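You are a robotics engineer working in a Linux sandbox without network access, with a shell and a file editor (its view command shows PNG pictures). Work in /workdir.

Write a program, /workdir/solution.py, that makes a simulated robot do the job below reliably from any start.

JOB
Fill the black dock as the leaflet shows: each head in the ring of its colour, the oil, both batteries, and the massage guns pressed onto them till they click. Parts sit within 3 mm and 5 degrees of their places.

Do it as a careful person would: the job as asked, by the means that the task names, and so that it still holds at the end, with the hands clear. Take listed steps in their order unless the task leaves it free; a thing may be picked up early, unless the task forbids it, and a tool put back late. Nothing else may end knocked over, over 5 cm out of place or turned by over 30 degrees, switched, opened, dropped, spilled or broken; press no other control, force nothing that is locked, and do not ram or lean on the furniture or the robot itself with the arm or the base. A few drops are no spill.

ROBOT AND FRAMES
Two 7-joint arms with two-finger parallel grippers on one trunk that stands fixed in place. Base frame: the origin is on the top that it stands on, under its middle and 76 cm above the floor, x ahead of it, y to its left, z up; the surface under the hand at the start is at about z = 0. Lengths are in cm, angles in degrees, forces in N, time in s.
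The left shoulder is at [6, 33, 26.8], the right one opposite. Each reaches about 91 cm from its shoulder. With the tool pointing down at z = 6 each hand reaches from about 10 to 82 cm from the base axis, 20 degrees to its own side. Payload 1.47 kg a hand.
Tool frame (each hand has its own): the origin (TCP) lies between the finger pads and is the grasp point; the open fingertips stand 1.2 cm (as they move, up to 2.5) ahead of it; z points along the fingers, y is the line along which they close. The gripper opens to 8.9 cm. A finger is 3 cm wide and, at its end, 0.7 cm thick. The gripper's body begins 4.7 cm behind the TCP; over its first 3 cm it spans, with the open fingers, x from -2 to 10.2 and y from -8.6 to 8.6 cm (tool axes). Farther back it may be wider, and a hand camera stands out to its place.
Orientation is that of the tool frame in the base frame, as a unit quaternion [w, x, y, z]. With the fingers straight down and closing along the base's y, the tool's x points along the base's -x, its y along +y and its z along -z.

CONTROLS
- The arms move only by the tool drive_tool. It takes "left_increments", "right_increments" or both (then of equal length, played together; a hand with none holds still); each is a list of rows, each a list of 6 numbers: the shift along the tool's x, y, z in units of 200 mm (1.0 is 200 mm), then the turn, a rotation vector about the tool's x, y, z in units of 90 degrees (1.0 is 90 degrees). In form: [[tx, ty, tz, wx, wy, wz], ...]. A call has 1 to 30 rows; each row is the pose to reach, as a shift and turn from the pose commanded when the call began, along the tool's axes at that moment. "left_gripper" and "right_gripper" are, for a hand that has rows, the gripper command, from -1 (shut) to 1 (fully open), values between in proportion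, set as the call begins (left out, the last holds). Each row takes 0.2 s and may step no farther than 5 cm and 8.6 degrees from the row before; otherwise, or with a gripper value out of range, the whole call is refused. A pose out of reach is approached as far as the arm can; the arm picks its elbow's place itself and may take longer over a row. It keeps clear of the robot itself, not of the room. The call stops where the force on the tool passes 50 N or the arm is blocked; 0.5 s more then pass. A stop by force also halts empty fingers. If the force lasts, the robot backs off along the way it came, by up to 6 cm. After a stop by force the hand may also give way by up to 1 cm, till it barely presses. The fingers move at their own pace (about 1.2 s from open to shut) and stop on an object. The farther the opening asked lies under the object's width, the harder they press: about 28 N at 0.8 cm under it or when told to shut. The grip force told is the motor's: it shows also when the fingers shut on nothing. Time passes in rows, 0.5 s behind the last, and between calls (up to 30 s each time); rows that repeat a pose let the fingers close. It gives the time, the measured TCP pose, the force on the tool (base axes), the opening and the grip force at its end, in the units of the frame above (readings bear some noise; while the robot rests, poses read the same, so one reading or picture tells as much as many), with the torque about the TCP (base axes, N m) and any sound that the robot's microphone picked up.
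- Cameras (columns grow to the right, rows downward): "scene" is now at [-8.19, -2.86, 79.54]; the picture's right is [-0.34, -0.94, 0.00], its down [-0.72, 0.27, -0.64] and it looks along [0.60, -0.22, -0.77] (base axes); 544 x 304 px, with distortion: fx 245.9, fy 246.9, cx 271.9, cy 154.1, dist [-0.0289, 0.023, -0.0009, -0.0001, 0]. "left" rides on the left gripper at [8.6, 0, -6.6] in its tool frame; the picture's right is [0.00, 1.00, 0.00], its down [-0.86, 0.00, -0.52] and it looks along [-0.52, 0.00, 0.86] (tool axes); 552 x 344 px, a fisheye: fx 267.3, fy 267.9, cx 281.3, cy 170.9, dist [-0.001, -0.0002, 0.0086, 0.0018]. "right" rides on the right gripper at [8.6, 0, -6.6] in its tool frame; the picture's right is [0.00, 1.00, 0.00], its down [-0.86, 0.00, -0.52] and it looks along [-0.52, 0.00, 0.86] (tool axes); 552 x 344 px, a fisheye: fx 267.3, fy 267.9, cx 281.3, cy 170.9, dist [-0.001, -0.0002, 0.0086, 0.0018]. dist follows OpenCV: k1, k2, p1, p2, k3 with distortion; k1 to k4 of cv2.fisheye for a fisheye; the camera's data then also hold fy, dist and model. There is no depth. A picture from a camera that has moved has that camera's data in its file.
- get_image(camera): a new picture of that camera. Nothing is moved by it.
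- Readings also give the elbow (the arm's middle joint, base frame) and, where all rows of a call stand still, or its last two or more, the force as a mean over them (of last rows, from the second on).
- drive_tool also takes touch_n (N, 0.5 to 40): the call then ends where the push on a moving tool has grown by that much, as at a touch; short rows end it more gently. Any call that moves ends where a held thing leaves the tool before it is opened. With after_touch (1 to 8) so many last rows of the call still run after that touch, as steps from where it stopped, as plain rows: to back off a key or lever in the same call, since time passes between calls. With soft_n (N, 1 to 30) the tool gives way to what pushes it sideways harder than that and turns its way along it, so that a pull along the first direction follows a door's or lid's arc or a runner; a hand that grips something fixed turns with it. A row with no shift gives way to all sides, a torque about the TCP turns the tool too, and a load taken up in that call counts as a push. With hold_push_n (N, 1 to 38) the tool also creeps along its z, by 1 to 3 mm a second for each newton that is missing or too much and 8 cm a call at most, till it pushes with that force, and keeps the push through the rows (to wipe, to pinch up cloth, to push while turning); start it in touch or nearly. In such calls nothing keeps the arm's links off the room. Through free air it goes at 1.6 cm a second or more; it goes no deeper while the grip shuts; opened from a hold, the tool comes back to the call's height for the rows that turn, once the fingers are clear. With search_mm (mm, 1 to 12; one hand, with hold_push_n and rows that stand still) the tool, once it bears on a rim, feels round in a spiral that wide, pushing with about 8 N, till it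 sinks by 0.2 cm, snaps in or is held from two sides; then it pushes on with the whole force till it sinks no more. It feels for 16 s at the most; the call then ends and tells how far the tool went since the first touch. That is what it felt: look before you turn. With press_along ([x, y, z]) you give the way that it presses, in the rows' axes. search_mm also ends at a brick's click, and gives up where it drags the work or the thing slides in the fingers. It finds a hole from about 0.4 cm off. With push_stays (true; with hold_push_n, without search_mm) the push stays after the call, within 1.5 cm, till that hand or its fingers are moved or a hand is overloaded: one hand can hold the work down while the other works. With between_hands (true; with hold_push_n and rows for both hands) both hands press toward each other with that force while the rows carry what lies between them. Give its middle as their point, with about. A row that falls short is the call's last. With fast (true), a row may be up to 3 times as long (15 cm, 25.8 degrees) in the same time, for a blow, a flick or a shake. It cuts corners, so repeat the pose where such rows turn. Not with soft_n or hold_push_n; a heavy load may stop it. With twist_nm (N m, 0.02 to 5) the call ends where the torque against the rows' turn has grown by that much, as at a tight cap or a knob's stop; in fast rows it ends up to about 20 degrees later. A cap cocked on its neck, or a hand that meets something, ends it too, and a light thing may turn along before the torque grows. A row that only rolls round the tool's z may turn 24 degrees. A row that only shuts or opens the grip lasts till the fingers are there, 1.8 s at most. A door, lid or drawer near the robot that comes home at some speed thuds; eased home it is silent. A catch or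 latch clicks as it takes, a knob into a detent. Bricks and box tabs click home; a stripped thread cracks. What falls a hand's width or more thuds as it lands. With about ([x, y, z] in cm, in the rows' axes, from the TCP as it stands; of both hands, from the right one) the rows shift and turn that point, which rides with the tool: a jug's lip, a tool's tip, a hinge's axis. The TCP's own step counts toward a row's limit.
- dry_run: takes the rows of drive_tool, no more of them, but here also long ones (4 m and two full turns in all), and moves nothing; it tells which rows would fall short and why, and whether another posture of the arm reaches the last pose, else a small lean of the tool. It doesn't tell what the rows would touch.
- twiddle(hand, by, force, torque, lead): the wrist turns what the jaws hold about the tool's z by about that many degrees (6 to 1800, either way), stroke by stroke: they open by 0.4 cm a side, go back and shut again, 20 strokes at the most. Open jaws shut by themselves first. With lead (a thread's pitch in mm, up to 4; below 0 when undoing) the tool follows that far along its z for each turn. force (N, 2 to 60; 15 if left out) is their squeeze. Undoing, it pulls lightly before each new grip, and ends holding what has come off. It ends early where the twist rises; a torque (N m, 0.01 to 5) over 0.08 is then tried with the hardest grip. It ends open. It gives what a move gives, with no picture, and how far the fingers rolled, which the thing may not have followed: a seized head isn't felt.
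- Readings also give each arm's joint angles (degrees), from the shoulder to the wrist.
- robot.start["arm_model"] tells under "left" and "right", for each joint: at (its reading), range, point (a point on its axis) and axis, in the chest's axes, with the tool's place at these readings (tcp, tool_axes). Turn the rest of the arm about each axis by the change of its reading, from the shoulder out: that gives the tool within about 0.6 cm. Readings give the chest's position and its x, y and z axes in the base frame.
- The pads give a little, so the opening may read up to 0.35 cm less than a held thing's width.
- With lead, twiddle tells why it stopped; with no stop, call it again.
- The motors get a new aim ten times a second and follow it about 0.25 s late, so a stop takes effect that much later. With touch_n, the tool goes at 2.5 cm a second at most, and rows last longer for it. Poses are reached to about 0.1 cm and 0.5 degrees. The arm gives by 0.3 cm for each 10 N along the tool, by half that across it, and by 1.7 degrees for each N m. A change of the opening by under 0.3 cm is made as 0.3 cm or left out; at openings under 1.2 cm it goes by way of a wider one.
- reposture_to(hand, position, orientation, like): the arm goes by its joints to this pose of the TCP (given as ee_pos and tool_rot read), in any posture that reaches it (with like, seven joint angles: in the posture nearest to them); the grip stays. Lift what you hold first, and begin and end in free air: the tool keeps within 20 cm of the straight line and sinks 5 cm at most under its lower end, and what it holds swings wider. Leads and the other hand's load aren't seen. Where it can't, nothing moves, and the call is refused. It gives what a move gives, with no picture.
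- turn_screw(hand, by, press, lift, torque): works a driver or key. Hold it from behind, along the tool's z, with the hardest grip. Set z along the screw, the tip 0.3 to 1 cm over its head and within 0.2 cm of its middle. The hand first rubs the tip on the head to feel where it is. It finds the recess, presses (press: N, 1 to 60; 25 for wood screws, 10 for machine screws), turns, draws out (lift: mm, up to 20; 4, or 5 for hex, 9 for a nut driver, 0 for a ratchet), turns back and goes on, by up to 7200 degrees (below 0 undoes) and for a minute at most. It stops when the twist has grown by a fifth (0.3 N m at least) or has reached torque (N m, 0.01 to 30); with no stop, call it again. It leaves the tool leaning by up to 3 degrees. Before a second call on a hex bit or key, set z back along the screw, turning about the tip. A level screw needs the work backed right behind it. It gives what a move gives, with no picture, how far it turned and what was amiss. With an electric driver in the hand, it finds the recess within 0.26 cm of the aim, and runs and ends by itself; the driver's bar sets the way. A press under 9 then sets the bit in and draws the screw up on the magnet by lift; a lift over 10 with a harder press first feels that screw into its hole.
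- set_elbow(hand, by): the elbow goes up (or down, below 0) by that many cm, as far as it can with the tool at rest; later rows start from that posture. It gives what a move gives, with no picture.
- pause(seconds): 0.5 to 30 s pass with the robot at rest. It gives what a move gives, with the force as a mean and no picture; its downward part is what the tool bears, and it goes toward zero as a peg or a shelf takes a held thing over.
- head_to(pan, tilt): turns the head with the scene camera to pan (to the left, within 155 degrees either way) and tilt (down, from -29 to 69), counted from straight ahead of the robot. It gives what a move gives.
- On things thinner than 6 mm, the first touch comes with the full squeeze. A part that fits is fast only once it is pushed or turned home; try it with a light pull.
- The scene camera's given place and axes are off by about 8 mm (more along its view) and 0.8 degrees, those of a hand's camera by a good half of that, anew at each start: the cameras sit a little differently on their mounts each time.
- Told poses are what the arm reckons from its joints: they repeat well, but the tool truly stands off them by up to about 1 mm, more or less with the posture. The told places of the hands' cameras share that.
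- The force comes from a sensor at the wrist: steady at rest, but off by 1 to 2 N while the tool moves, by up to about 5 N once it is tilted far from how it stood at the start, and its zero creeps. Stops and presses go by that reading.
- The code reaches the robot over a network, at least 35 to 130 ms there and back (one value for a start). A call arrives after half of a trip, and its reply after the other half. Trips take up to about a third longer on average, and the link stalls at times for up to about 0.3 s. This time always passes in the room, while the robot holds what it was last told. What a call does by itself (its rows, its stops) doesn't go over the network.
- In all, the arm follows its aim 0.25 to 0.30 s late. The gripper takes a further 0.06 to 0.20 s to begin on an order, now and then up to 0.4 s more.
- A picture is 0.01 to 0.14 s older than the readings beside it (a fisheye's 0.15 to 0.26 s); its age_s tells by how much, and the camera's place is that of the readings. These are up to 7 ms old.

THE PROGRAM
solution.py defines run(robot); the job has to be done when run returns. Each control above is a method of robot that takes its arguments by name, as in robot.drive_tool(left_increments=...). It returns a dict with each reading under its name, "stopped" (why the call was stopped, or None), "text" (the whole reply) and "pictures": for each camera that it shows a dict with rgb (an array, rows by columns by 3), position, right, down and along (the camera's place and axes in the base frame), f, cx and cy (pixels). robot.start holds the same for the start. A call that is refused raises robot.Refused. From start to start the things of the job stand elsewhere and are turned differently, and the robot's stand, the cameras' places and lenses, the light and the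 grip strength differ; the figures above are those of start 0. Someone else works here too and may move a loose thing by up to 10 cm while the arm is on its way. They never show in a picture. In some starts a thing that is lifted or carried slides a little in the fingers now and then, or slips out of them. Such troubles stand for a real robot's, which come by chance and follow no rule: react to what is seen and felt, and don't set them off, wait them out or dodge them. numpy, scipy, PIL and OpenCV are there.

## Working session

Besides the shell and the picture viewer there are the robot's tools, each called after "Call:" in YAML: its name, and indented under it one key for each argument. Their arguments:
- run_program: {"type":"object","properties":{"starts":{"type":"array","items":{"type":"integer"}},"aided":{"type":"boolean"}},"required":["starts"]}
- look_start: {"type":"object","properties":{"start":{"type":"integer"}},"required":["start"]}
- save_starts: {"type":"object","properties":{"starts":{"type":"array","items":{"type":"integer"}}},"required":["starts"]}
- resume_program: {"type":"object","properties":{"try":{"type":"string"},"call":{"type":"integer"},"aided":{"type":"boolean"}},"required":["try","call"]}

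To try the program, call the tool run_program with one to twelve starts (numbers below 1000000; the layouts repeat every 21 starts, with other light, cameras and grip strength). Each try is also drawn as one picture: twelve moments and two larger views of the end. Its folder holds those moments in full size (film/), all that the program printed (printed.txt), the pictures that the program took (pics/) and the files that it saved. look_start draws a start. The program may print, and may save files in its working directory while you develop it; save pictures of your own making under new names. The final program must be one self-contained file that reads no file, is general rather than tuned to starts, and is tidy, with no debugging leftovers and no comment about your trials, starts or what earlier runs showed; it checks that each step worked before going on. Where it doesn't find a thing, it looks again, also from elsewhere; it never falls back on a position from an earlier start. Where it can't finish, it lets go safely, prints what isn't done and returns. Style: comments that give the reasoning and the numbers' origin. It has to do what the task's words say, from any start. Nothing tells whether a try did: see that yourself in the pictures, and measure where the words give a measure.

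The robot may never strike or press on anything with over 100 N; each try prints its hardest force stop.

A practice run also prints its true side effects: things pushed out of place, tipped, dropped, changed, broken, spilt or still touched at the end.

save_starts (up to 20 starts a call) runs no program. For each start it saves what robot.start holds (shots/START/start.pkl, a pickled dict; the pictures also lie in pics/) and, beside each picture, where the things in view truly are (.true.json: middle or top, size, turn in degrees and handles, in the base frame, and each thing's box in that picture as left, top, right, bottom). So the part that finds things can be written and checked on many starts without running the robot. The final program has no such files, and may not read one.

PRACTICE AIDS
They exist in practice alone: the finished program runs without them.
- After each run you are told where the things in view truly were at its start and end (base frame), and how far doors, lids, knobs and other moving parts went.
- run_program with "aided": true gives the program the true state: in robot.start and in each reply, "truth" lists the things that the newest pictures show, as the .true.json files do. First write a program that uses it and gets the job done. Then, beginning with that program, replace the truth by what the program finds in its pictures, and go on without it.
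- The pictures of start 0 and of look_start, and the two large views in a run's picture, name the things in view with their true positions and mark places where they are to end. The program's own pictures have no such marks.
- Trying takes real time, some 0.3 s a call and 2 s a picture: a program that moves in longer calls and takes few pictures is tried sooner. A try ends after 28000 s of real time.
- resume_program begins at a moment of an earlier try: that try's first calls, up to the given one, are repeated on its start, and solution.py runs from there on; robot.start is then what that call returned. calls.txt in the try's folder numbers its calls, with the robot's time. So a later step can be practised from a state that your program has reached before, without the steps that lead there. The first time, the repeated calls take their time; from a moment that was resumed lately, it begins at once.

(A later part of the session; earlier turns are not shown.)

```bash
cd /workdir && ls && wc -l src/*.py && cat tools/build.sh && ls runs | tail -20
```

```text
__pycache__
pics
runs
shots
solution.py
src
start0
tools
v
  146 src/a_geometry.py
  207 src/b_shapes.py
  323 src/c_arm.py
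  436 src/d_vision.py
  214 src/e_world.py
  206 src/f_plan.py
  449 src/g_job.py
 1981 total
cd /workdir
if [ "$1" = final ]; then cat src/[a-z]_*.py > solution.py; elif [ "$1" = wrong ]; then cat src/[a-z]_*.py tools/wrap.py tools/wrong.py > solution.py; else cat src/[a-z]_*.py tools/wrap.py > solution.py; fi
python -m py_compile solution.py && python -m pyflakes solution.py 2>/dev/null | head; wc -l solution.py
020_start36
020_start38
020_start46
021_start24
021_start27
021_start34
021_start40
021_start44
021_start56
021_start60
021_start62
022_start63
022_start64
022_start67
022_start68
022_start70
022_start71
023_start67
024_start67
025_start67
```

```bash
cd /workdir && cat src/a_geometry.py src/b_shapes.py
```

```text
"""Fills the massage guns' dock: six heads, the oil, two batteries and two guns.

Every thing is modelled by its shape and colours and found by fitting that model to pictures from
the hand cameras. A part is taken with a grip that also lets it into its place, measured again in
the fingers and lowered till it bears. A gun is then pressed till its click is heard. What is
believed is checked by a picture before and after each step, and sought anew where it is wrong.
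"""
import collections
import contextlib
import copy
import functools
import heapq
import itertools

import cv2
import numpy as np
from scipy.spatial import ConvexHull, cKDTree
from scipy.spatial.transform import Rotation

# ---------------------------------------------------------------------------------------------
# Geometry. Lengths are in cm, angles in degrees, poses are 4 x 4 matrices.
# ---------------------------------------------------------------------------------------------

X, Y, Z = np.eye(3)


def unit(v):
    return v / (np.linalg.norm(v, axis=-1, keepdims=True) + 1e-12)


def pose(position=(0, 0, 0), axes=np.eye(3)):
    result = np.eye(4)
    result[:3, :3], result[:3, 3] = axes, position
    return result


def turn(axis, degrees):
    return pose(axes=Rotation.from_rotvec(axis * np.radians(degrees)).as_matrix())


def inverse(p):
    return pose(-p[:3, 3] @ p[:3, :3], p[:3, :3].T)


def apply(p, points):
    return points @ p[:3, :3].T + p[:3, 3]


def apply_all(poses, point):
    return poses[:, :3, :3] @ point + poses[:, :3, 3]


def spin(p):
    """A pose's turn as a rotation vector, in radians."""
    return Rotation.from_matrix(p[:3, :3]).as_rotvec()


def angle_between(a, b):
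    return np.degrees(np.arccos(np.clip(unit(a) @ unit(b), -1, 1)))


def heading(v):
    return np.degrees(np.arctan2(v[1], v[0]))


def wrap(degrees, period=360):
    return (degrees + period / 2) % period - period / 2


def gap(a, b):
    """The distance and the angle between two poses."""
    cosine = (np.trace(a[:3, :3].T @ b[:3, :3]) - 1) / 2
    return np.linalg.norm(a[:3, 3] - b[:3, 3]), np.degrees(np.arccos(np.clip(cosine, -1, 1)))


class Solid:
    """A convex piece of one colour, kept as its corners and as the planes of its faces."""

    def __init__(self, colour, corners):
        hull = ConvexHull(corners)
        self.colour = colour
        self.corners = hull.points[hull.vertices]
        self.triangles = hull.points[hull.simplices]
        self.normals = hull.equations[:, :3]
        self.planes = np.unique(hull.equations.round(4), axis=0)
        self.centre = (self.corners.min(0) + self.corners.max(0)) / 2
        self.radius = np.linalg.norm(self.corners - self.centre, axis=1).max()

    def distance(self, points):
        """How far points lie outside (below 0: inside); off a corner it errs on the near side."""
        return (points @ self.planes[:, :3].T + self.planes[:, 3]).max(1)

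    def entry(self, eye, rays):
        """How far from the eye each ray enters the piece (inf: it passes by)."""
        depth = np.full(len(rays), np.inf)
        to_centre = self.centre - eye
        near = np.flatnonzero(to_centre @ to_centre - (rays @ to_centre) ** 2 < self.radius ** 2)
        if len(near):
            slope = rays[near] @ self.planes[:, :3].T + 1e-12
            reach = -(self.planes[:, :3] @ eye + self.planes[:, 3]) / slope
            first = np.where(slope < 0, reach, 0).max(1)
            last = np.where(slope > 0, reach, np.inf).min(1)
            depth[near] = np.where(first < last, first, np.inf)
        return depth

    def sample(self, spacing):
        """Points about that far apart on the surface, and their normals."""
        points, normals = [], []
        for (a, b, c), normal in zip(self.triangles, self.normals):
            count = int(max(np.linalg.norm(b - a), np.linalg.norm(c - a)) / spacing * 2) + 2
            u, v = (np.mgrid[:count, :count].reshape(2, -1, 1) + 0.3) / count
            points.append((a + u * (b - a) + v * (c - a))[(u + v)[:, 0] < 1])
            normals.append(np.tile(normal, (len(points[-1]), 1)))
        points, normals = np.vstack(points), np.vstack(normals)
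        cells = np.c_[np.floor(points / spacing), np.round(0.8 * normals)]
        keep = np.unique(cells, axis=0, return_index=True)[1]
        return points[keep], normals[keep]


def section(z, width, depth, corner=None):
    """A level outline about the z axis: an ellipse, or a rectangle with rounded corners."""
    a = np.radians(np.arange(28) * 360 / 28 + 180 / 28)
    c, s = np.cos(a), np.sin(a)
    if corner is None:
        return np.c_[width / 2 * c, depth / 2 * s, np.full(28, z)] * [1.004, 1.004, 1]
    return np.c_[np.sign(c) * (width / 2 - corner) + corner * c,
                 np.sign(s) * (depth / 2 - corner) + corner * s, np.full(28, z)]


def loft(colour, sections, at=np.eye(4)):
    return Solid(colour, apply(at, np.vstack([section(*s) for s in sections])))


def lathe(colour, profile, at=np.eye(4)):
    """A turned piece from (height, radius) pairs."""
    return loft(colour, [(z, 2 * r, 2 * r) for z, r in profile], at)


def egg(z, radius, half_height, start=-80):
    """The profile of an ellipsoid, from the latitude start to its top."""
    a = np.radians(np.linspace(start, 84, 10))
    return list(zip(z + half_height * np.sin(a), radius * np.cos(a)))


def block(colour, xs, ys, zs):
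    return Solid(colour, np.array(list(itertools.product(xs, ys, zs)), float))


# ---------------------------------------------------------------------------------------------
# The things of the job, as measured from pictures and by touch. Each has its origin under its
# middle (a gun: under its handle) and its z upward when it stands as it does in the dock.
# ---------------------------------------------------------------------------------------------

class Shape:
    """Convex pieces, and points spread evenly over their outer surface.

    key: the colour by which it is sought. period: the turn about z after which it looks the
    same (0: it is round). rests: the ways it can lie besides standing, as turns from upright.
    yaws: the turns at which it is sought, if not all.
    """

    def __init__(self, solids, key=None, period=360, rests=(), spacing=0.4, yaws=None):
        self.solids, self.key, self.period, self.yaws = solids, key, period, yaws
        self.rests = [np.eye(4)] + [turn(*rest) for rest in rests]
        self.corners = np.vstack([solid.corners for solid in solids])
        self.centre = (self.corners.min(0) + self.corners.max(0)) / 2
        self.radius = np.linalg.norm(self.corners - self.centre, axis=1).max()
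        self.height = self.corners[:, 2].max()
        self.spacing = spacing

    def skin(self):
        """Points on the outer surface, their normals and their colours."""
        points, normals, colours = [], [], []
        for solid in self.solids:
            p, n = solid.sample(self.spacing)
            bare = np.ones(len(p), bool)
            for other in self.solids:
                if other is not solid:
                    bare &= other.distance(p + 0.01 * n) > 0
            points.append(p[bare])
            normals.append(n[bare])
            colours += [solid.colour] * bare.sum()
        return np.vstack(points), np.vstack(normals), np.array(colours)

    def marks(self):
        """Some 200 points of the skin. Small patches and the key colour count for more."""
        colours = self.skin[2]
        groups = [np.flatnonzero(colours == colour) for colour in sorted(set(colours) - {''})]
        shares = np.array([len(group) ** 0.5 for group in groups])
        key = sorted(set(colours) - {''}).index(self.key)
        shares[key] = max(shares[key], 0.4 * shares.sum())
        draw = np.random.default_rng(0)
        keep = np.hstack([draw.permutation(group)[:int(200 * share / shares.sum())]
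                          for group, share in zip(groups, shares)])
        return [values[keep] for values in self.skin]

    def halo(self):
        """Some 200 points outside the shape's hull, at various distances, and their normals."""
        hull = Solid('', np.vstack([solid.corners for solid in self.solids if solid.colour]))
        points, normals = hull.sample(self.spacing)
        flanks = 1 + 9 * (abs(normals[:, 2]) < 0.7)     # they make the outline as seen from above
        keep = np.random.default_rng(0).choice(len(points), 200, p=flanks / flanks.sum())
        away = np.linspace(0.5, 4, 200)[:, None] * self.spacing
        return points[keep] + away * normals[keep], normals[keep]


def head(colour, crown, period=0, rests=((Y, 90), (Y, 180))):
    """All heads share a black stem and a collar of their own colour."""
    stem = lathe('black', [(0, 0.55), (0.2, 0.7), (2.2, 0.7)])
    collar = lathe(colour, [(2.2, 1.1), (3.0, 1.1)])
    return Shape([stem, collar] + crown, colour, period, rests)


def rod(colour, start, end, radius):
    sphere = lathe(colour, egg(0, radius, radius)).corners
    return Solid(colour, np.r_[sphere + start, sphere + end])


def fork_crown():
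    crown = [rod('blue', (-1.05, 0, 3.43), (1.05, 0, 3.43), 0.61)]
    for side in (-1, 1):
        crown += [rod('blue', (side * 1.05, 0, 3.43), (side * 1.41, 0, 4.0), 0.61),
                  rod('blue', (side * 1.41, 0, 4.0), (side * 1.41, 0, 5.7), 0.62),
                  lathe('blue', egg(5.74, 0.77, 0.77), pose((side * 1.41, 0, 0)))]
    return crown


BARREL_HEIGHT = 8.6
BARREL = pose((0, 0, BARREL_HEIGHT)) @ turn(X, 90)      # its z runs toward the nose, the gun's -y
BATTERY_SHOULDER = 5.5

SHAPES = {
    'cushion': head('white', [
        lathe('white', [(3.0, 1.3), (3.35, 1.73), (3.95, 1.73), (4.25, 1.4)]),
        lathe('white', [(4.15, 1.4), (4.45, 1.75), (5.15, 1.75), (5.45, 1.4)]),
        lathe('white', [(5.35, 1.4), (5.65, 1.69), (5.88, 1.69), (6.1, 1.47)])]),
    'wedge': head('yellow', [loft('yellow', [(2.9, 2.1, 2.1), (4.0, 3.65, 2.27), (5.3, 4.07, 1.25),
                                             (6.37, 4.24, 0.5, 0.15)])], 180, [(X, 88)]),
    'fork': head('blue', fork_crown(), 180, [(X, 95)]),
    'bullet': head('red', [lathe('red', egg(4.1, 1.2, 2.74, -24))], rests=[(Y, 90)]),
    'flat': head('green', [lathe('green', [(3.0, 1.1), (3.55, 1.88), (4.86, 1.88), (5.17, 1.73)])]),
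    'ball': head('orange', [lathe('orange', egg(4.8, 2.09, 2.09, -62) + egg(4.8, 2.09, 2.09, -54))],
                 rests=[(Y, 72)]),
    'oil': Shape([lathe('purple', [(0, 1.6), (0.1, 1.7), (2.55, 1.7)]),
                  lathe('white', [(2.55, 1.7), (7.1, 1.7)]),
                  lathe('purple', [(7.1, 1.7), (7.5, 1.66), (8.2, 1.38), (8.4, 0.8)]),
                  lathe('white', [(8.4, 1.05), (9.95, 1.05)])], 'purple', 0, [(Y, 90)]),
    'battery': Shape([loft('teal', [(0, 3.4, 4.0, 0.85), (BATTERY_SHOULDER, 3.4, 4.0, 0.85)]),
                      loft('black', [(BATTERY_SHOULDER, 2.18, 2.76, 0.4), (7.0, 2.18, 2.76, 0.4),
                                     (7.2, 2.0, 2.56, 0.4)]),
                      block('', (-0.7, 0.7), (-0.8, 0.8), (7.2, 7.22))],
                     'teal', 180, [(X, 90), (Y, 90)]),
    'gun': Shape([loft('black', [(0, 3.42, 4.06, 0.95), (4.3, 3.28, 3.7, 0.95)]),
                  loft('black', [(4.3, 3.28, 3.7, 0.95), (7.6, 3.42, 4.06, 0.95)]),
                  lathe('grey', [(-5.2, 1.5), (-4.85, 2.42), (1.25, 2.5)], BARREL),
                  lathe('teal', [(1.25, 2.5), (1.7, 2.5)], BARREL),
                  lathe('grey', [(1.7, 2.5), (3.1, 2.5), (4.05, 2.17), (4.75, 1.47)], BARREL),
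                  lathe('steel', [(4.75, 1.02), (6.15, 1.02)], BARREL),
                  lathe('black', [(-5.22, 1.5), (-5.2, 1.5)], BARREL)],
                 'teal', 360, [(Y, 90), (Y, -90), (X, -90)], 0.5),
}

# The dock's places in the leaflet's order. All holes end 0.8 cm over the table. In these poses
# the fork and the wedge lie along their row and the guns' noses point at the heads.
DOCK_TOP = 2.8
HOLE_FLOOR = 0.8
RINGS = {'cushion': (7.5, -1.4), 'wedge': (0, -1.4), 'fork': (-7.5, -1.4),
         'bullet': (7.5, -7.2), 'flat': (0, -7.2), 'ball': (-7.5, -7.2)}
WELL = (0, 6.0)
POCKETS = [(7.5, 6.0), (-7.5, 6.0)]
PLACES = ([(kind, pose((*xy, HOLE_FLOOR))) for kind, xy in [*RINGS.items(), ('oil', WELL)]]
          + [('battery', pose((*xy, HOLE_FLOOR))) for xy in POCKETS]
          + [('gun', pose((*xy, HOLE_FLOOR + BATTERY_SHOULDER))) for xy in POCKETS])


def dock_solids():
    """The slab, with rings and holes laid on it as thin discs. A blank colour may look any way."""
    solids = [block('slate', (-11.8, 11.8), (-10, 10), (0, DOCK_TOP))]
    rings = [(SHAPES[kind].key, xy, 1.68, 1.0) for kind, xy in RINGS.items()]
    for colour, xy, outer, inner in rings + [('', WELL, 2.1, 1.85)]:
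        at = pose((*xy, DOCK_TOP))
        solids += [lathe(colour, [(0, outer), (0.02, outer)], at),
                   lathe('black', [(0, inner), (0.04, inner)], at)]
    return solids + [loft('', [(0, 4.1, 4.7, 1), (0.02, 4.1, 4.7, 1)], pose((*xy, DOCK_TOP)))
                     for xy in POCKETS]


def tray_solids():
    """The floor, a peg for a gun, three sockets for heads on the far side, and the rim."""
    solids = [loft('tray', [(0, 27.2, 17.7, 1.2), (0.4, 27.2, 17.7, 1.2)]),
              block('tray', (-2.1, 2.1), (3, 5), (0, 1.9))]
    solids += [lathe('tray', [(0, 1.15), (1.9, 1.15)], pose((x, -4.7, 0))) for x in (-8, 0, 8)]
    for side in (-1, 1):
        solids += [block('tray', (-12.8, 12.8), (side * 8.4, side * 8.85), (0, 1.3)),
                   block('tray', (side * 13.15, side * 13.6), (-8.1, 8.1), (0, 1.3))]
    return solids


def leaflet_solids():
    """A board that leans back on a strut, told by how its foot stands out against the table."""
    board = [Solid(colour, np.array([(x, y, z) for x in (-21, 21) for y, z in outline]))
             for colour, outline in (('paper', ((-9.65, 0), (-6.7, 5), (-6.7, 0))),
                                     ('', ((-6.7, 0), (-6.7, 5), (6.2, 26.5), (9.65, 0))))]
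    return board + [block('table', (-23, 23), (-12.5, -8), (0, 0.02)),
                    block('', (-24, 24), (-13.5, -7), (0, 0.01))]


SHAPES['dock'] = Shape(dock_solids(), 'slate', spacing=0.6)
SHAPES['tray'] = Shape(tray_solids(), 'tray', 180, spacing=0.8)
# The leaflet stands on the robot's side of the table and faces the work.
SHAPES['leaflet'] = Shape(leaflet_solids(), 'paper', spacing=1.0, yaws=range(50, 131, 5))


class Thing:
    def __init__(self, kind, where, shape=None):
        self.kind, self.pose, self.shape = kind, where, shape or SHAPES[kind]
        self.riders = []            # the things that go along when this one is moved
        self.false_alarms = 0       # how often it was thought gone and then found where it had been

    def move_to(self, where):
        for rider in self.riders:
            rider.pose = where @ inverse(self.pose) @ rider.pose
        self.pose = where

    @property
    def centre(self):
        return apply(self.pose, self.shape.centre)

    @property
    def tilt(self):
        return angle_between(self.pose[:3, 2], Z)

    @property
    def points(self):
        return apply(self.pose, self.shape.skin[0])

    def distance(self, points):
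        local = apply(inverse(self.pose), points)
        return np.min([solid.distance(local) for solid in self.shape.solids], axis=0)


def floor_under(points, scene):
    """The height of what a part would stand on at these points."""
    floors = np.zeros(len(points))
    for thing in scene:
        if thing.kind in ('tray', 'dock'):
            base = thing.shape.solids[0]
            inside = base.distance(apply(inverse(thing.pose), points) * (1, 1, 0) + base.centre) < 0
            floors[inside] = base.corners[:, 2].max()
    return floors
```

```bash
cd /workdir && cat src/c_arm.py
```

```text
# ---------------------------------------------------------------------------------------------
# The arms: kinematics, the room that they take up, and moves.
# ---------------------------------------------------------------------------------------------

# The joints of an arm stretched upward, from its shoulder (robot.start["arm_model"]). They turn
# about z and y by turns; the left arm counts its z joints the other way round.
SHOULDERS = {'left': np.array([6, 33, 26.79]), 'right': np.array([6, -33, 26.79])}
JOINT_SIGNS = {'left': np.array([-1, 1, -1, 1, -1, 1, -1]), 'right': np.ones(7)}
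JOINT_POINTS = np.array([(0, 0, 0), (0, 0, 0), (0, 0, 29.3), (5.25, 0, 29.3), (-2.5, 0, 63.55),
                         (-2.5, 0, 63.55), (-10.1, 0, 73.25)])
JOINT_AXES = np.array([Z, Y, Z, Y, Z, Y, Z])
STRETCHED_TOOL = pose((-10.1, 0, 88.24)) @ turn(Z, 180)
# The joints' ranges less 8 degrees: at a limit the robot swings its elbow to make up for it.
# It does so too where the wrist (joint 6) is straight, so that is kept bent. So is the elbow
# (joint 4, straight at 23 degrees), which is also kept up (joint 3).
JOINT_LOW = np.array([-167, -108, -70, 45, -130, 10, -167])
JOINT_HIGH = np.array([167, 110, 70, 165, 130, 140, 167])
# The links' housings as chains of spheres: joint that carries them, radius, line of centres.
# In long reaches the first two pass close over the leaflet.
HOUSINGS = [(1, 3.0, [(0, 8, 0), (0, 8, 11)]),
            (1, 5.1, [(0, 0, 4), (0, 0, 12), (0, 0, 20)]),
            (2, 4.8, [(0, 0, 20), (4, 0, 29), (5.25, -6, 29.3)]),
            (3, 4.6, [(5.25, -10, 29.3), (-1.5, -9, 41), (-2.5, 0, 42), (-2.5, 0, 48)]),
            (4, 4.2, [(-2.5, 0, 48), (-2.5, -4, 63)]),
            (5, 4.3, [(-2.5, 0, 63.5), (-10.1, 0, 64), (-10.1, 0, 72)])]
SPHERES = [(joint, radius, point) for joint, radius, line in HOUSINGS
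           for a, b in zip(line, line[1:]) for point in np.linspace(a, b, 4)]
SPHERE_JOINTS, SPHERE_RADII, SPHERE_CENTRES = map(np.array, zip(*SPHERES))

BACK = -13              # no camera sees behind the robot, so the elbows keep ahead of this x
FULL_OPENING = 8.9
OVER_LOOSE_PARTS = 15   # a gun in a tray reaches up to 11.5 cm, the fingertips 2.5 cm below the TCP
DOWN = turn(Y, 180)
TINTS = np.arange(-0.8, 1.2, 0.02)      # steps for the logarithms of red over green and over blue


def link_poses(side, joints):
    angles = np.radians(joints) * JOINT_SIGNS[side]
    steps = np.tile(np.eye(4), (7, 1, 1))
    steps[:, :3, :3] = Rotation.from_rotvec(JOINT_AXES * angles[:, None]).as_matrix()
    steps[:, :3, 3] = JOINT_POINTS - np.einsum('nij,nj->ni', steps[:, :3, :3], JOINT_POINTS)
    steps[0, :3, 3] += SHOULDERS[side]
    return np.array(list(itertools.accumulate(steps, np.matmul)))


def housings(side, joints):
    links = link_poses(side, joints)[SPHERE_JOINTS]
    return np.einsum('nij,nj->ni', links[:, :3, :3], SPHERE_CENTRES) + links[:, :3, 3]


def follow(side, joints, path):
    """The joint angles along a path, or None if the arm cannot go it.

    The robot takes the least joint motion that does each step, so the same is done here.
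    """
    postures = []
    for goal in path:
        for _ in range(6):
            links = link_poses(side, joints)
            tool = links[-1] @ STRETCHED_TOOL
            error = np.r_[(goal[:3, 3] - tool[:3, 3]) / 100, spin(goal @ inverse(tool))]
            if np.abs(error).max() < 2e-3:
                break
            axes = np.einsum('nij,nj->ni', links[:, :3, :3], JOINT_AXES)
            points = np.einsum('nij,nj->ni', links[:, :3, :3], JOINT_POINTS) + links[:, :3, 3]
            jacobian = np.c_[np.cross(axes, tool[:3, 3] - points) / 100, axes].T * JOINT_SIGNS[side]
            step = jacobian.T @ np.linalg.solve(jacobian @ jacobian.T + 1e-5 * np.eye(6), error)
            joints = joints + np.degrees(step)
        else:
            return None
        if (joints < JOINT_LOW).any() or (joints > JOINT_HIGH).any():
            return None
        postures.append(joints)
    return postures


def fingertip(opening):
    """How far the fingertips stand ahead of the TCP: they swing on links 5.5 cm long."""
    return np.sqrt(5.5 ** 2 - (opening / 2 - 0.9) ** 2) - 3.0


@functools.lru_cache(None)
def gripper(tenths):
    """The gripper in the tool frame, opened by so many tenths of a cm."""
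    inner, tip = tenths / 20, fingertip(tenths / 10)
    solids = [block('robot', (-2.5, 2.5), (-5.2, 5.2), (-9, -4.7)),
              block('robot', (-3.8, 3.8), (-5.2, 5.2), (-15, -7)),
              block('robot', (-6, -3), (-1.8, 1.8), (-12, -8)),
              block('robot', (3.8, 8), (-1.5, 1.5), (-13, -9.5)),
              block('robot', (7.5, 11.5), (-1.6, 1.6), (-10.5, -6.4))]
    fingers = []
    for side in (-1, 1):
        for half_width, outline in (
                (1.6, [(0, 0), (0.75, 0), (1.4, -1.3), (1.4, -4), (0, -4)]),
                (1.3, [(0, -3.9), (1.6, -3.3), (4.9, -7), (4.9, -8.5), (-1, -7)])):
            fingers.append(Solid('robot', np.array([(x, side * (inner + y), tip + z)
                                                    for x in (-half_width, half_width)
                                                    for y, z in outline])))
    return Shape(fingers), Shape(solids, spacing=1.0)


def gripper_points(opening):
    return np.vstack([shape.skin[0] for shape in gripper(round(opening * 10))])


def hand_pose(position, yaw, lean=(0, 0, 0)):
    """A tool that points down, turned by yaw (180: its camera away from the robot), then leant."""
    leaning = Rotation.from_rotvec(lean, degrees=True).as_matrix()
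    return pose(position, leaning) @ turn(Z, yaw) @ DOWN


def yaw_and_lean(tool):
    lean = unit(np.cross(-Z, tool[:3, 2])) * angle_between(-Z, tool[:3, 2])
    return heading(Rotation.from_rotvec(-lean, degrees=True).apply(-tool[:3, 0])), lean


def shifted(p, by):
    return pose(by) @ p


def glide(start, goal, long_way=False, step=2.8):
    """Poses from start to goal, easing in and out.

    The fastest step is 1.5 times the mean one, so that rows keep under 5 cm and 8.6 degrees.
    """
    (yaw0, lean0), (yaw1, lean1) = yaw_and_lean(start), yaw_and_lean(goal)
    swing = wrap(yaw1 - yaw0)
    swing -= 360 * np.sign(swing) * long_way
    shift = goal[:3, 3] - start[:3, 3]
    count = int(max(np.linalg.norm(shift) / step,
                    (abs(swing) + np.linalg.norm(lean1 - lean0)) / 5.4)) + 2
    t = np.arange(1, count + 1) / count
    return [hand_pose(start[:3, 3] + s * shift, yaw0 + s * swing, lean0 + s * (lean1 - lean0))
            for s in t * t * (3 - 2 * t)]


class Room:
    """Tells how far the robot keeps from the table, a set of things and loose points."""

    FAR = 1.6       # no wider gap is ever asked for

    def __init__(self, things, points):
        self.things = things
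        clouds = [thing.points for thing in things] + [points]
        self.owners = np.repeat(np.arange(len(clouds)), [len(cloud) for cloud in clouds])
        self.tree = cKDTree(np.vstack(clouds))

    def clearance(self, points):
        distance, nearest = self.tree.query(points, distance_upper_bound=self.FAR)
        least = min(distance.min(), points[:, 2].min(), self.FAR)
        # Close to a thing its skin's points are too far apart to tell, so its faces are asked.
        close, owners = points[distance < 1], self.owners[nearest[distance < 1]]
        for owner in np.unique(owners[owners < len(self.things)]):
            least = min(least, self.things[owner].distance(close[owners == owner]).min())
        return least

    def arm_clearance(self, side, joints):
        centres = housings(side, joints)
        to_things = self.tree.query(centres, distance_upper_bound=10)[0]
        return (np.array([to_things, centres[:, 2], centres[:, 0] - BACK]) - SPHERE_RADII).min()


class Setback(Exception):
    """A step did not work; the robot looks again and tries anew."""


class Arm:
    # Where an arm waits: over its own side, high enough to clear the leaflet (26.5 cm) even
    # where reposture_to sinks by 5 cm, and with the elbow up.
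    HOMES = {'left': ((45, 40, 36), (-10, -15, 0, 112, 0, 84, -10)),
             'right': ((48, -48, 36), (-20, -5, 0, 102, 0, 83, -20))}

    def __init__(self, robot, side, readings):
        self.robot, self.side, self.readings = robot, side, readings
        self.home = hand_pose(self.HOMES[side][0], 180)
        self.mount = np.eye(4)      # the camera's true pose from its told one
        self.calibrated = False
        self.tints = np.zeros((len(TINTS) - 1,) * 2)    # how often the camera has seen each
        self.load = None            # the Thing in the fingers
        self.hold = None            # its pose in the tool frame
        self.width = None           # the opening at which the fingers met it
        self.clicks = 0             # how many have been heard while this arm was at work

    def bulk_at_home(self):
        centres = housings(self.side, np.array(self.HOMES[self.side][1]))
        return np.vstack([apply(self.home, gripper_points(FULL_OPENING)[::10])]
                         + [centres + np.outer(SPHERE_RADII, way) for way in (X, -X, Y, -Y, -Z)])

    def reading(self, name):
        return np.array(self.readings[f'{self.side}_{name}'], float)

    @property
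    def tool(self):
        w, x, y, z = self.reading('tool_rot')
        return pose(self.reading('ee_pos'), Rotation.from_quat([x, y, z, w]).as_matrix())

    @property
    def joints(self):
        return self.reading('joint angles')

    @property
    def opening(self):
        return float(np.clip(self.reading('width'), 0, FULL_OPENING))

    @property
    def slipped(self):
        """Has the load left the pads? While it is held, the opening varies by 0.2 cm at most."""
        return bool(self.load) and self.opening < self.width - 0.5

    def check_grip(self):
        if self.slipped:
            raise Setback(f'the {self.load.kind} has slipped out')

    def call(self, control, **arguments):
        reply = getattr(self.robot, control)(**arguments)
        self.readings.update(reply)
        self.clicks += 'snap' in str(reply.get('heard'))
        return reply

    def drive(self, path, opening=None, **options):
        """Send the tool along poses. Returns the last reply, which tells of any stop."""
        if opening is not None:
            options[f'{self.side}_gripper'] = float(np.clip(2 * opening / FULL_OPENING - 1, -1, 1))
        base = self.tool
        for first in range(0, len(path), 30):
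            steps = [inverse(base) @ p for p in path[first:first + 30]]
            rows = [[*(step[:3, 3] / 20).tolist(), *(spin(step) / (np.pi / 2)).tolist()]
                    for step in steps]
            reply = self.call('drive_tool', **{f'{self.side}_increments': rows}, **options)
            if reply['stopped']:
                break
            base = base @ steps[-1]
        return reply

    def go(self, path, opening=None):
        """Go through free air. The last pose is repeated till the arm has caught up with it."""
        self.check_grip()
        stopped = self.drive(path + [path[-1]] * 2, opening)['stopped']
        if stopped:
            raise Setback(stopped)
        if gap(self.tool, path[-1])[0] > 1:
            raise Setback(f'the {self.side} arm fell short of a pose')

    def move(self, goal, opening=None):
        self.go(glide(self.tool, goal), opening)

    def feel(self, goal, force, step=0.5):
        """Go straight toward goal till something is met. Returns how much of the way is left."""
        start = self.tool
        count = int(gap(start, goal)[0] / step) + 1
        self.drive([pose(p, goal[:3, :3]) for p in
                    np.linspace(start[:3, 3], goal[:3, 3], count + 1)[1:]] + [goal], touch_n=force)
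        return (goal[:3, 3] - self.tool[:3, 3]) @ unit(goal[:3, 3] - start[:3, 3])

    def feel_for_hole(self, force):
        """Presses the load down on the rim that it has met, and feels round till it sinks in."""
        self.drive([self.tool] * 3, hold_push_n=force, search_mm=4,
                   press_along=(-self.tool[2, :3]).tolist())

    def set_fingers(self, opening):
        self.drive([self.tool] * 2, opening)

    def raise_elbow(self):
        """Round trips of the hand let the elbow sag to one side, which shows in the third joint."""
        if abs(self.joints[2]) > 25:
            with contextlib.suppress(self.robot.Refused):
                self.call('set_elbow', hand=self.side, by=30)

    def unfold(self):
        """Rise and go home by the joints, which also puts the elbow back up."""
        position, joints = self.HOMES[self.side]
        x, y, z, w = Rotation.from_matrix(self.home[:3, :3]).as_quat().tolist()
        risen = shifted(self.tool, Z * max(position[2] - self.tool[2, 3], 0))
        with contextlib.suppress(self.robot.Refused):
            self.drive(glide(self.tool, risen), None if self.load else FULL_OPENING)
            self.call('reposture_to', hand=self.side, position=list(position),
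                      orientation=[w, x, y, z], like=list(joints))

    def strain(self, tools):
        """A cost for leaning and for twisting the wrist, for many tool poses at once.

        It is endless out of reach: the wrist, 24.7 cm behind the TCP, gets 69 cm from the shoulder.
        """
        tools = np.reshape(tools, (-1, 4, 4))
        wrists = apply_all(tools, -24.7 * Z) - SHOULDERS[self.side]
        leans = np.degrees(np.arccos(np.clip(-tools[:, 2, 2], -1, 1)))
        twists = wrap(heading([tools[:, 0, 0] - tools[:, 1, 1], tools[:, 1, 0] + tools[:, 0, 1]])
                      - heading(wrists.T))
        return np.where(np.linalg.norm(wrists, axis=1) < 69,
                        leans ** 2 / 30 + twists ** 2 / 400, np.inf)

    def route(self, onward, room, opening, load=None, start=None):
        """A way up, across as low as is clear, and down, from which the poses onward can be gone.

        load: points of a carried thing in the tool frame. start: a pose and posture to begin at.
        Returns the way and the posture at the end of onward, or None.
        """
        (tool, joints), goal = start or (self.tool, self.joints), onward[0]
        points = gripper_points(opening)[::5]
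        if load is not None:
            points = np.vstack([points, load[::3]])
        # Where the hand starts or ends close to something, it must at least come no closer.
        least = min([0.7] + [room.clearance(apply(p, points)) for p in (tool, goal)]) - 0.2
        # A load is carried low in case it slips; an empty hand clears all that may have been moved.
        lowest = max(tool[2, 3], goal[2, 3], OVER_LOOSE_PARTS if load is None else 0)
        for long_way in (False, True):
            for height in lowest + np.arange(0, max(38 - lowest, 1), 2):
                up, over = (shifted(p, Z * (height - p[2, 3])) for p in (tool, goal))
                across = glide(up, over, long_way)
                if any(room.clearance(apply(p, points)) < 1.5 for p in across):
                    continue
                path = ((glide(tool, up) if height > tool[2, 3] else []) + across
                        + (glide(over, goal) if height > goal[2, 3] else []))
                postures = follow(self.side, joints, path + onward)
                if postures is None:
                    break
                if (all(room.arm_clearance(self.side, q) > 1 for q in postures)
                        and all(room.clearance(apply(p, points)) > least for p in path)):
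                    return path, postures[-1]
        return None
```

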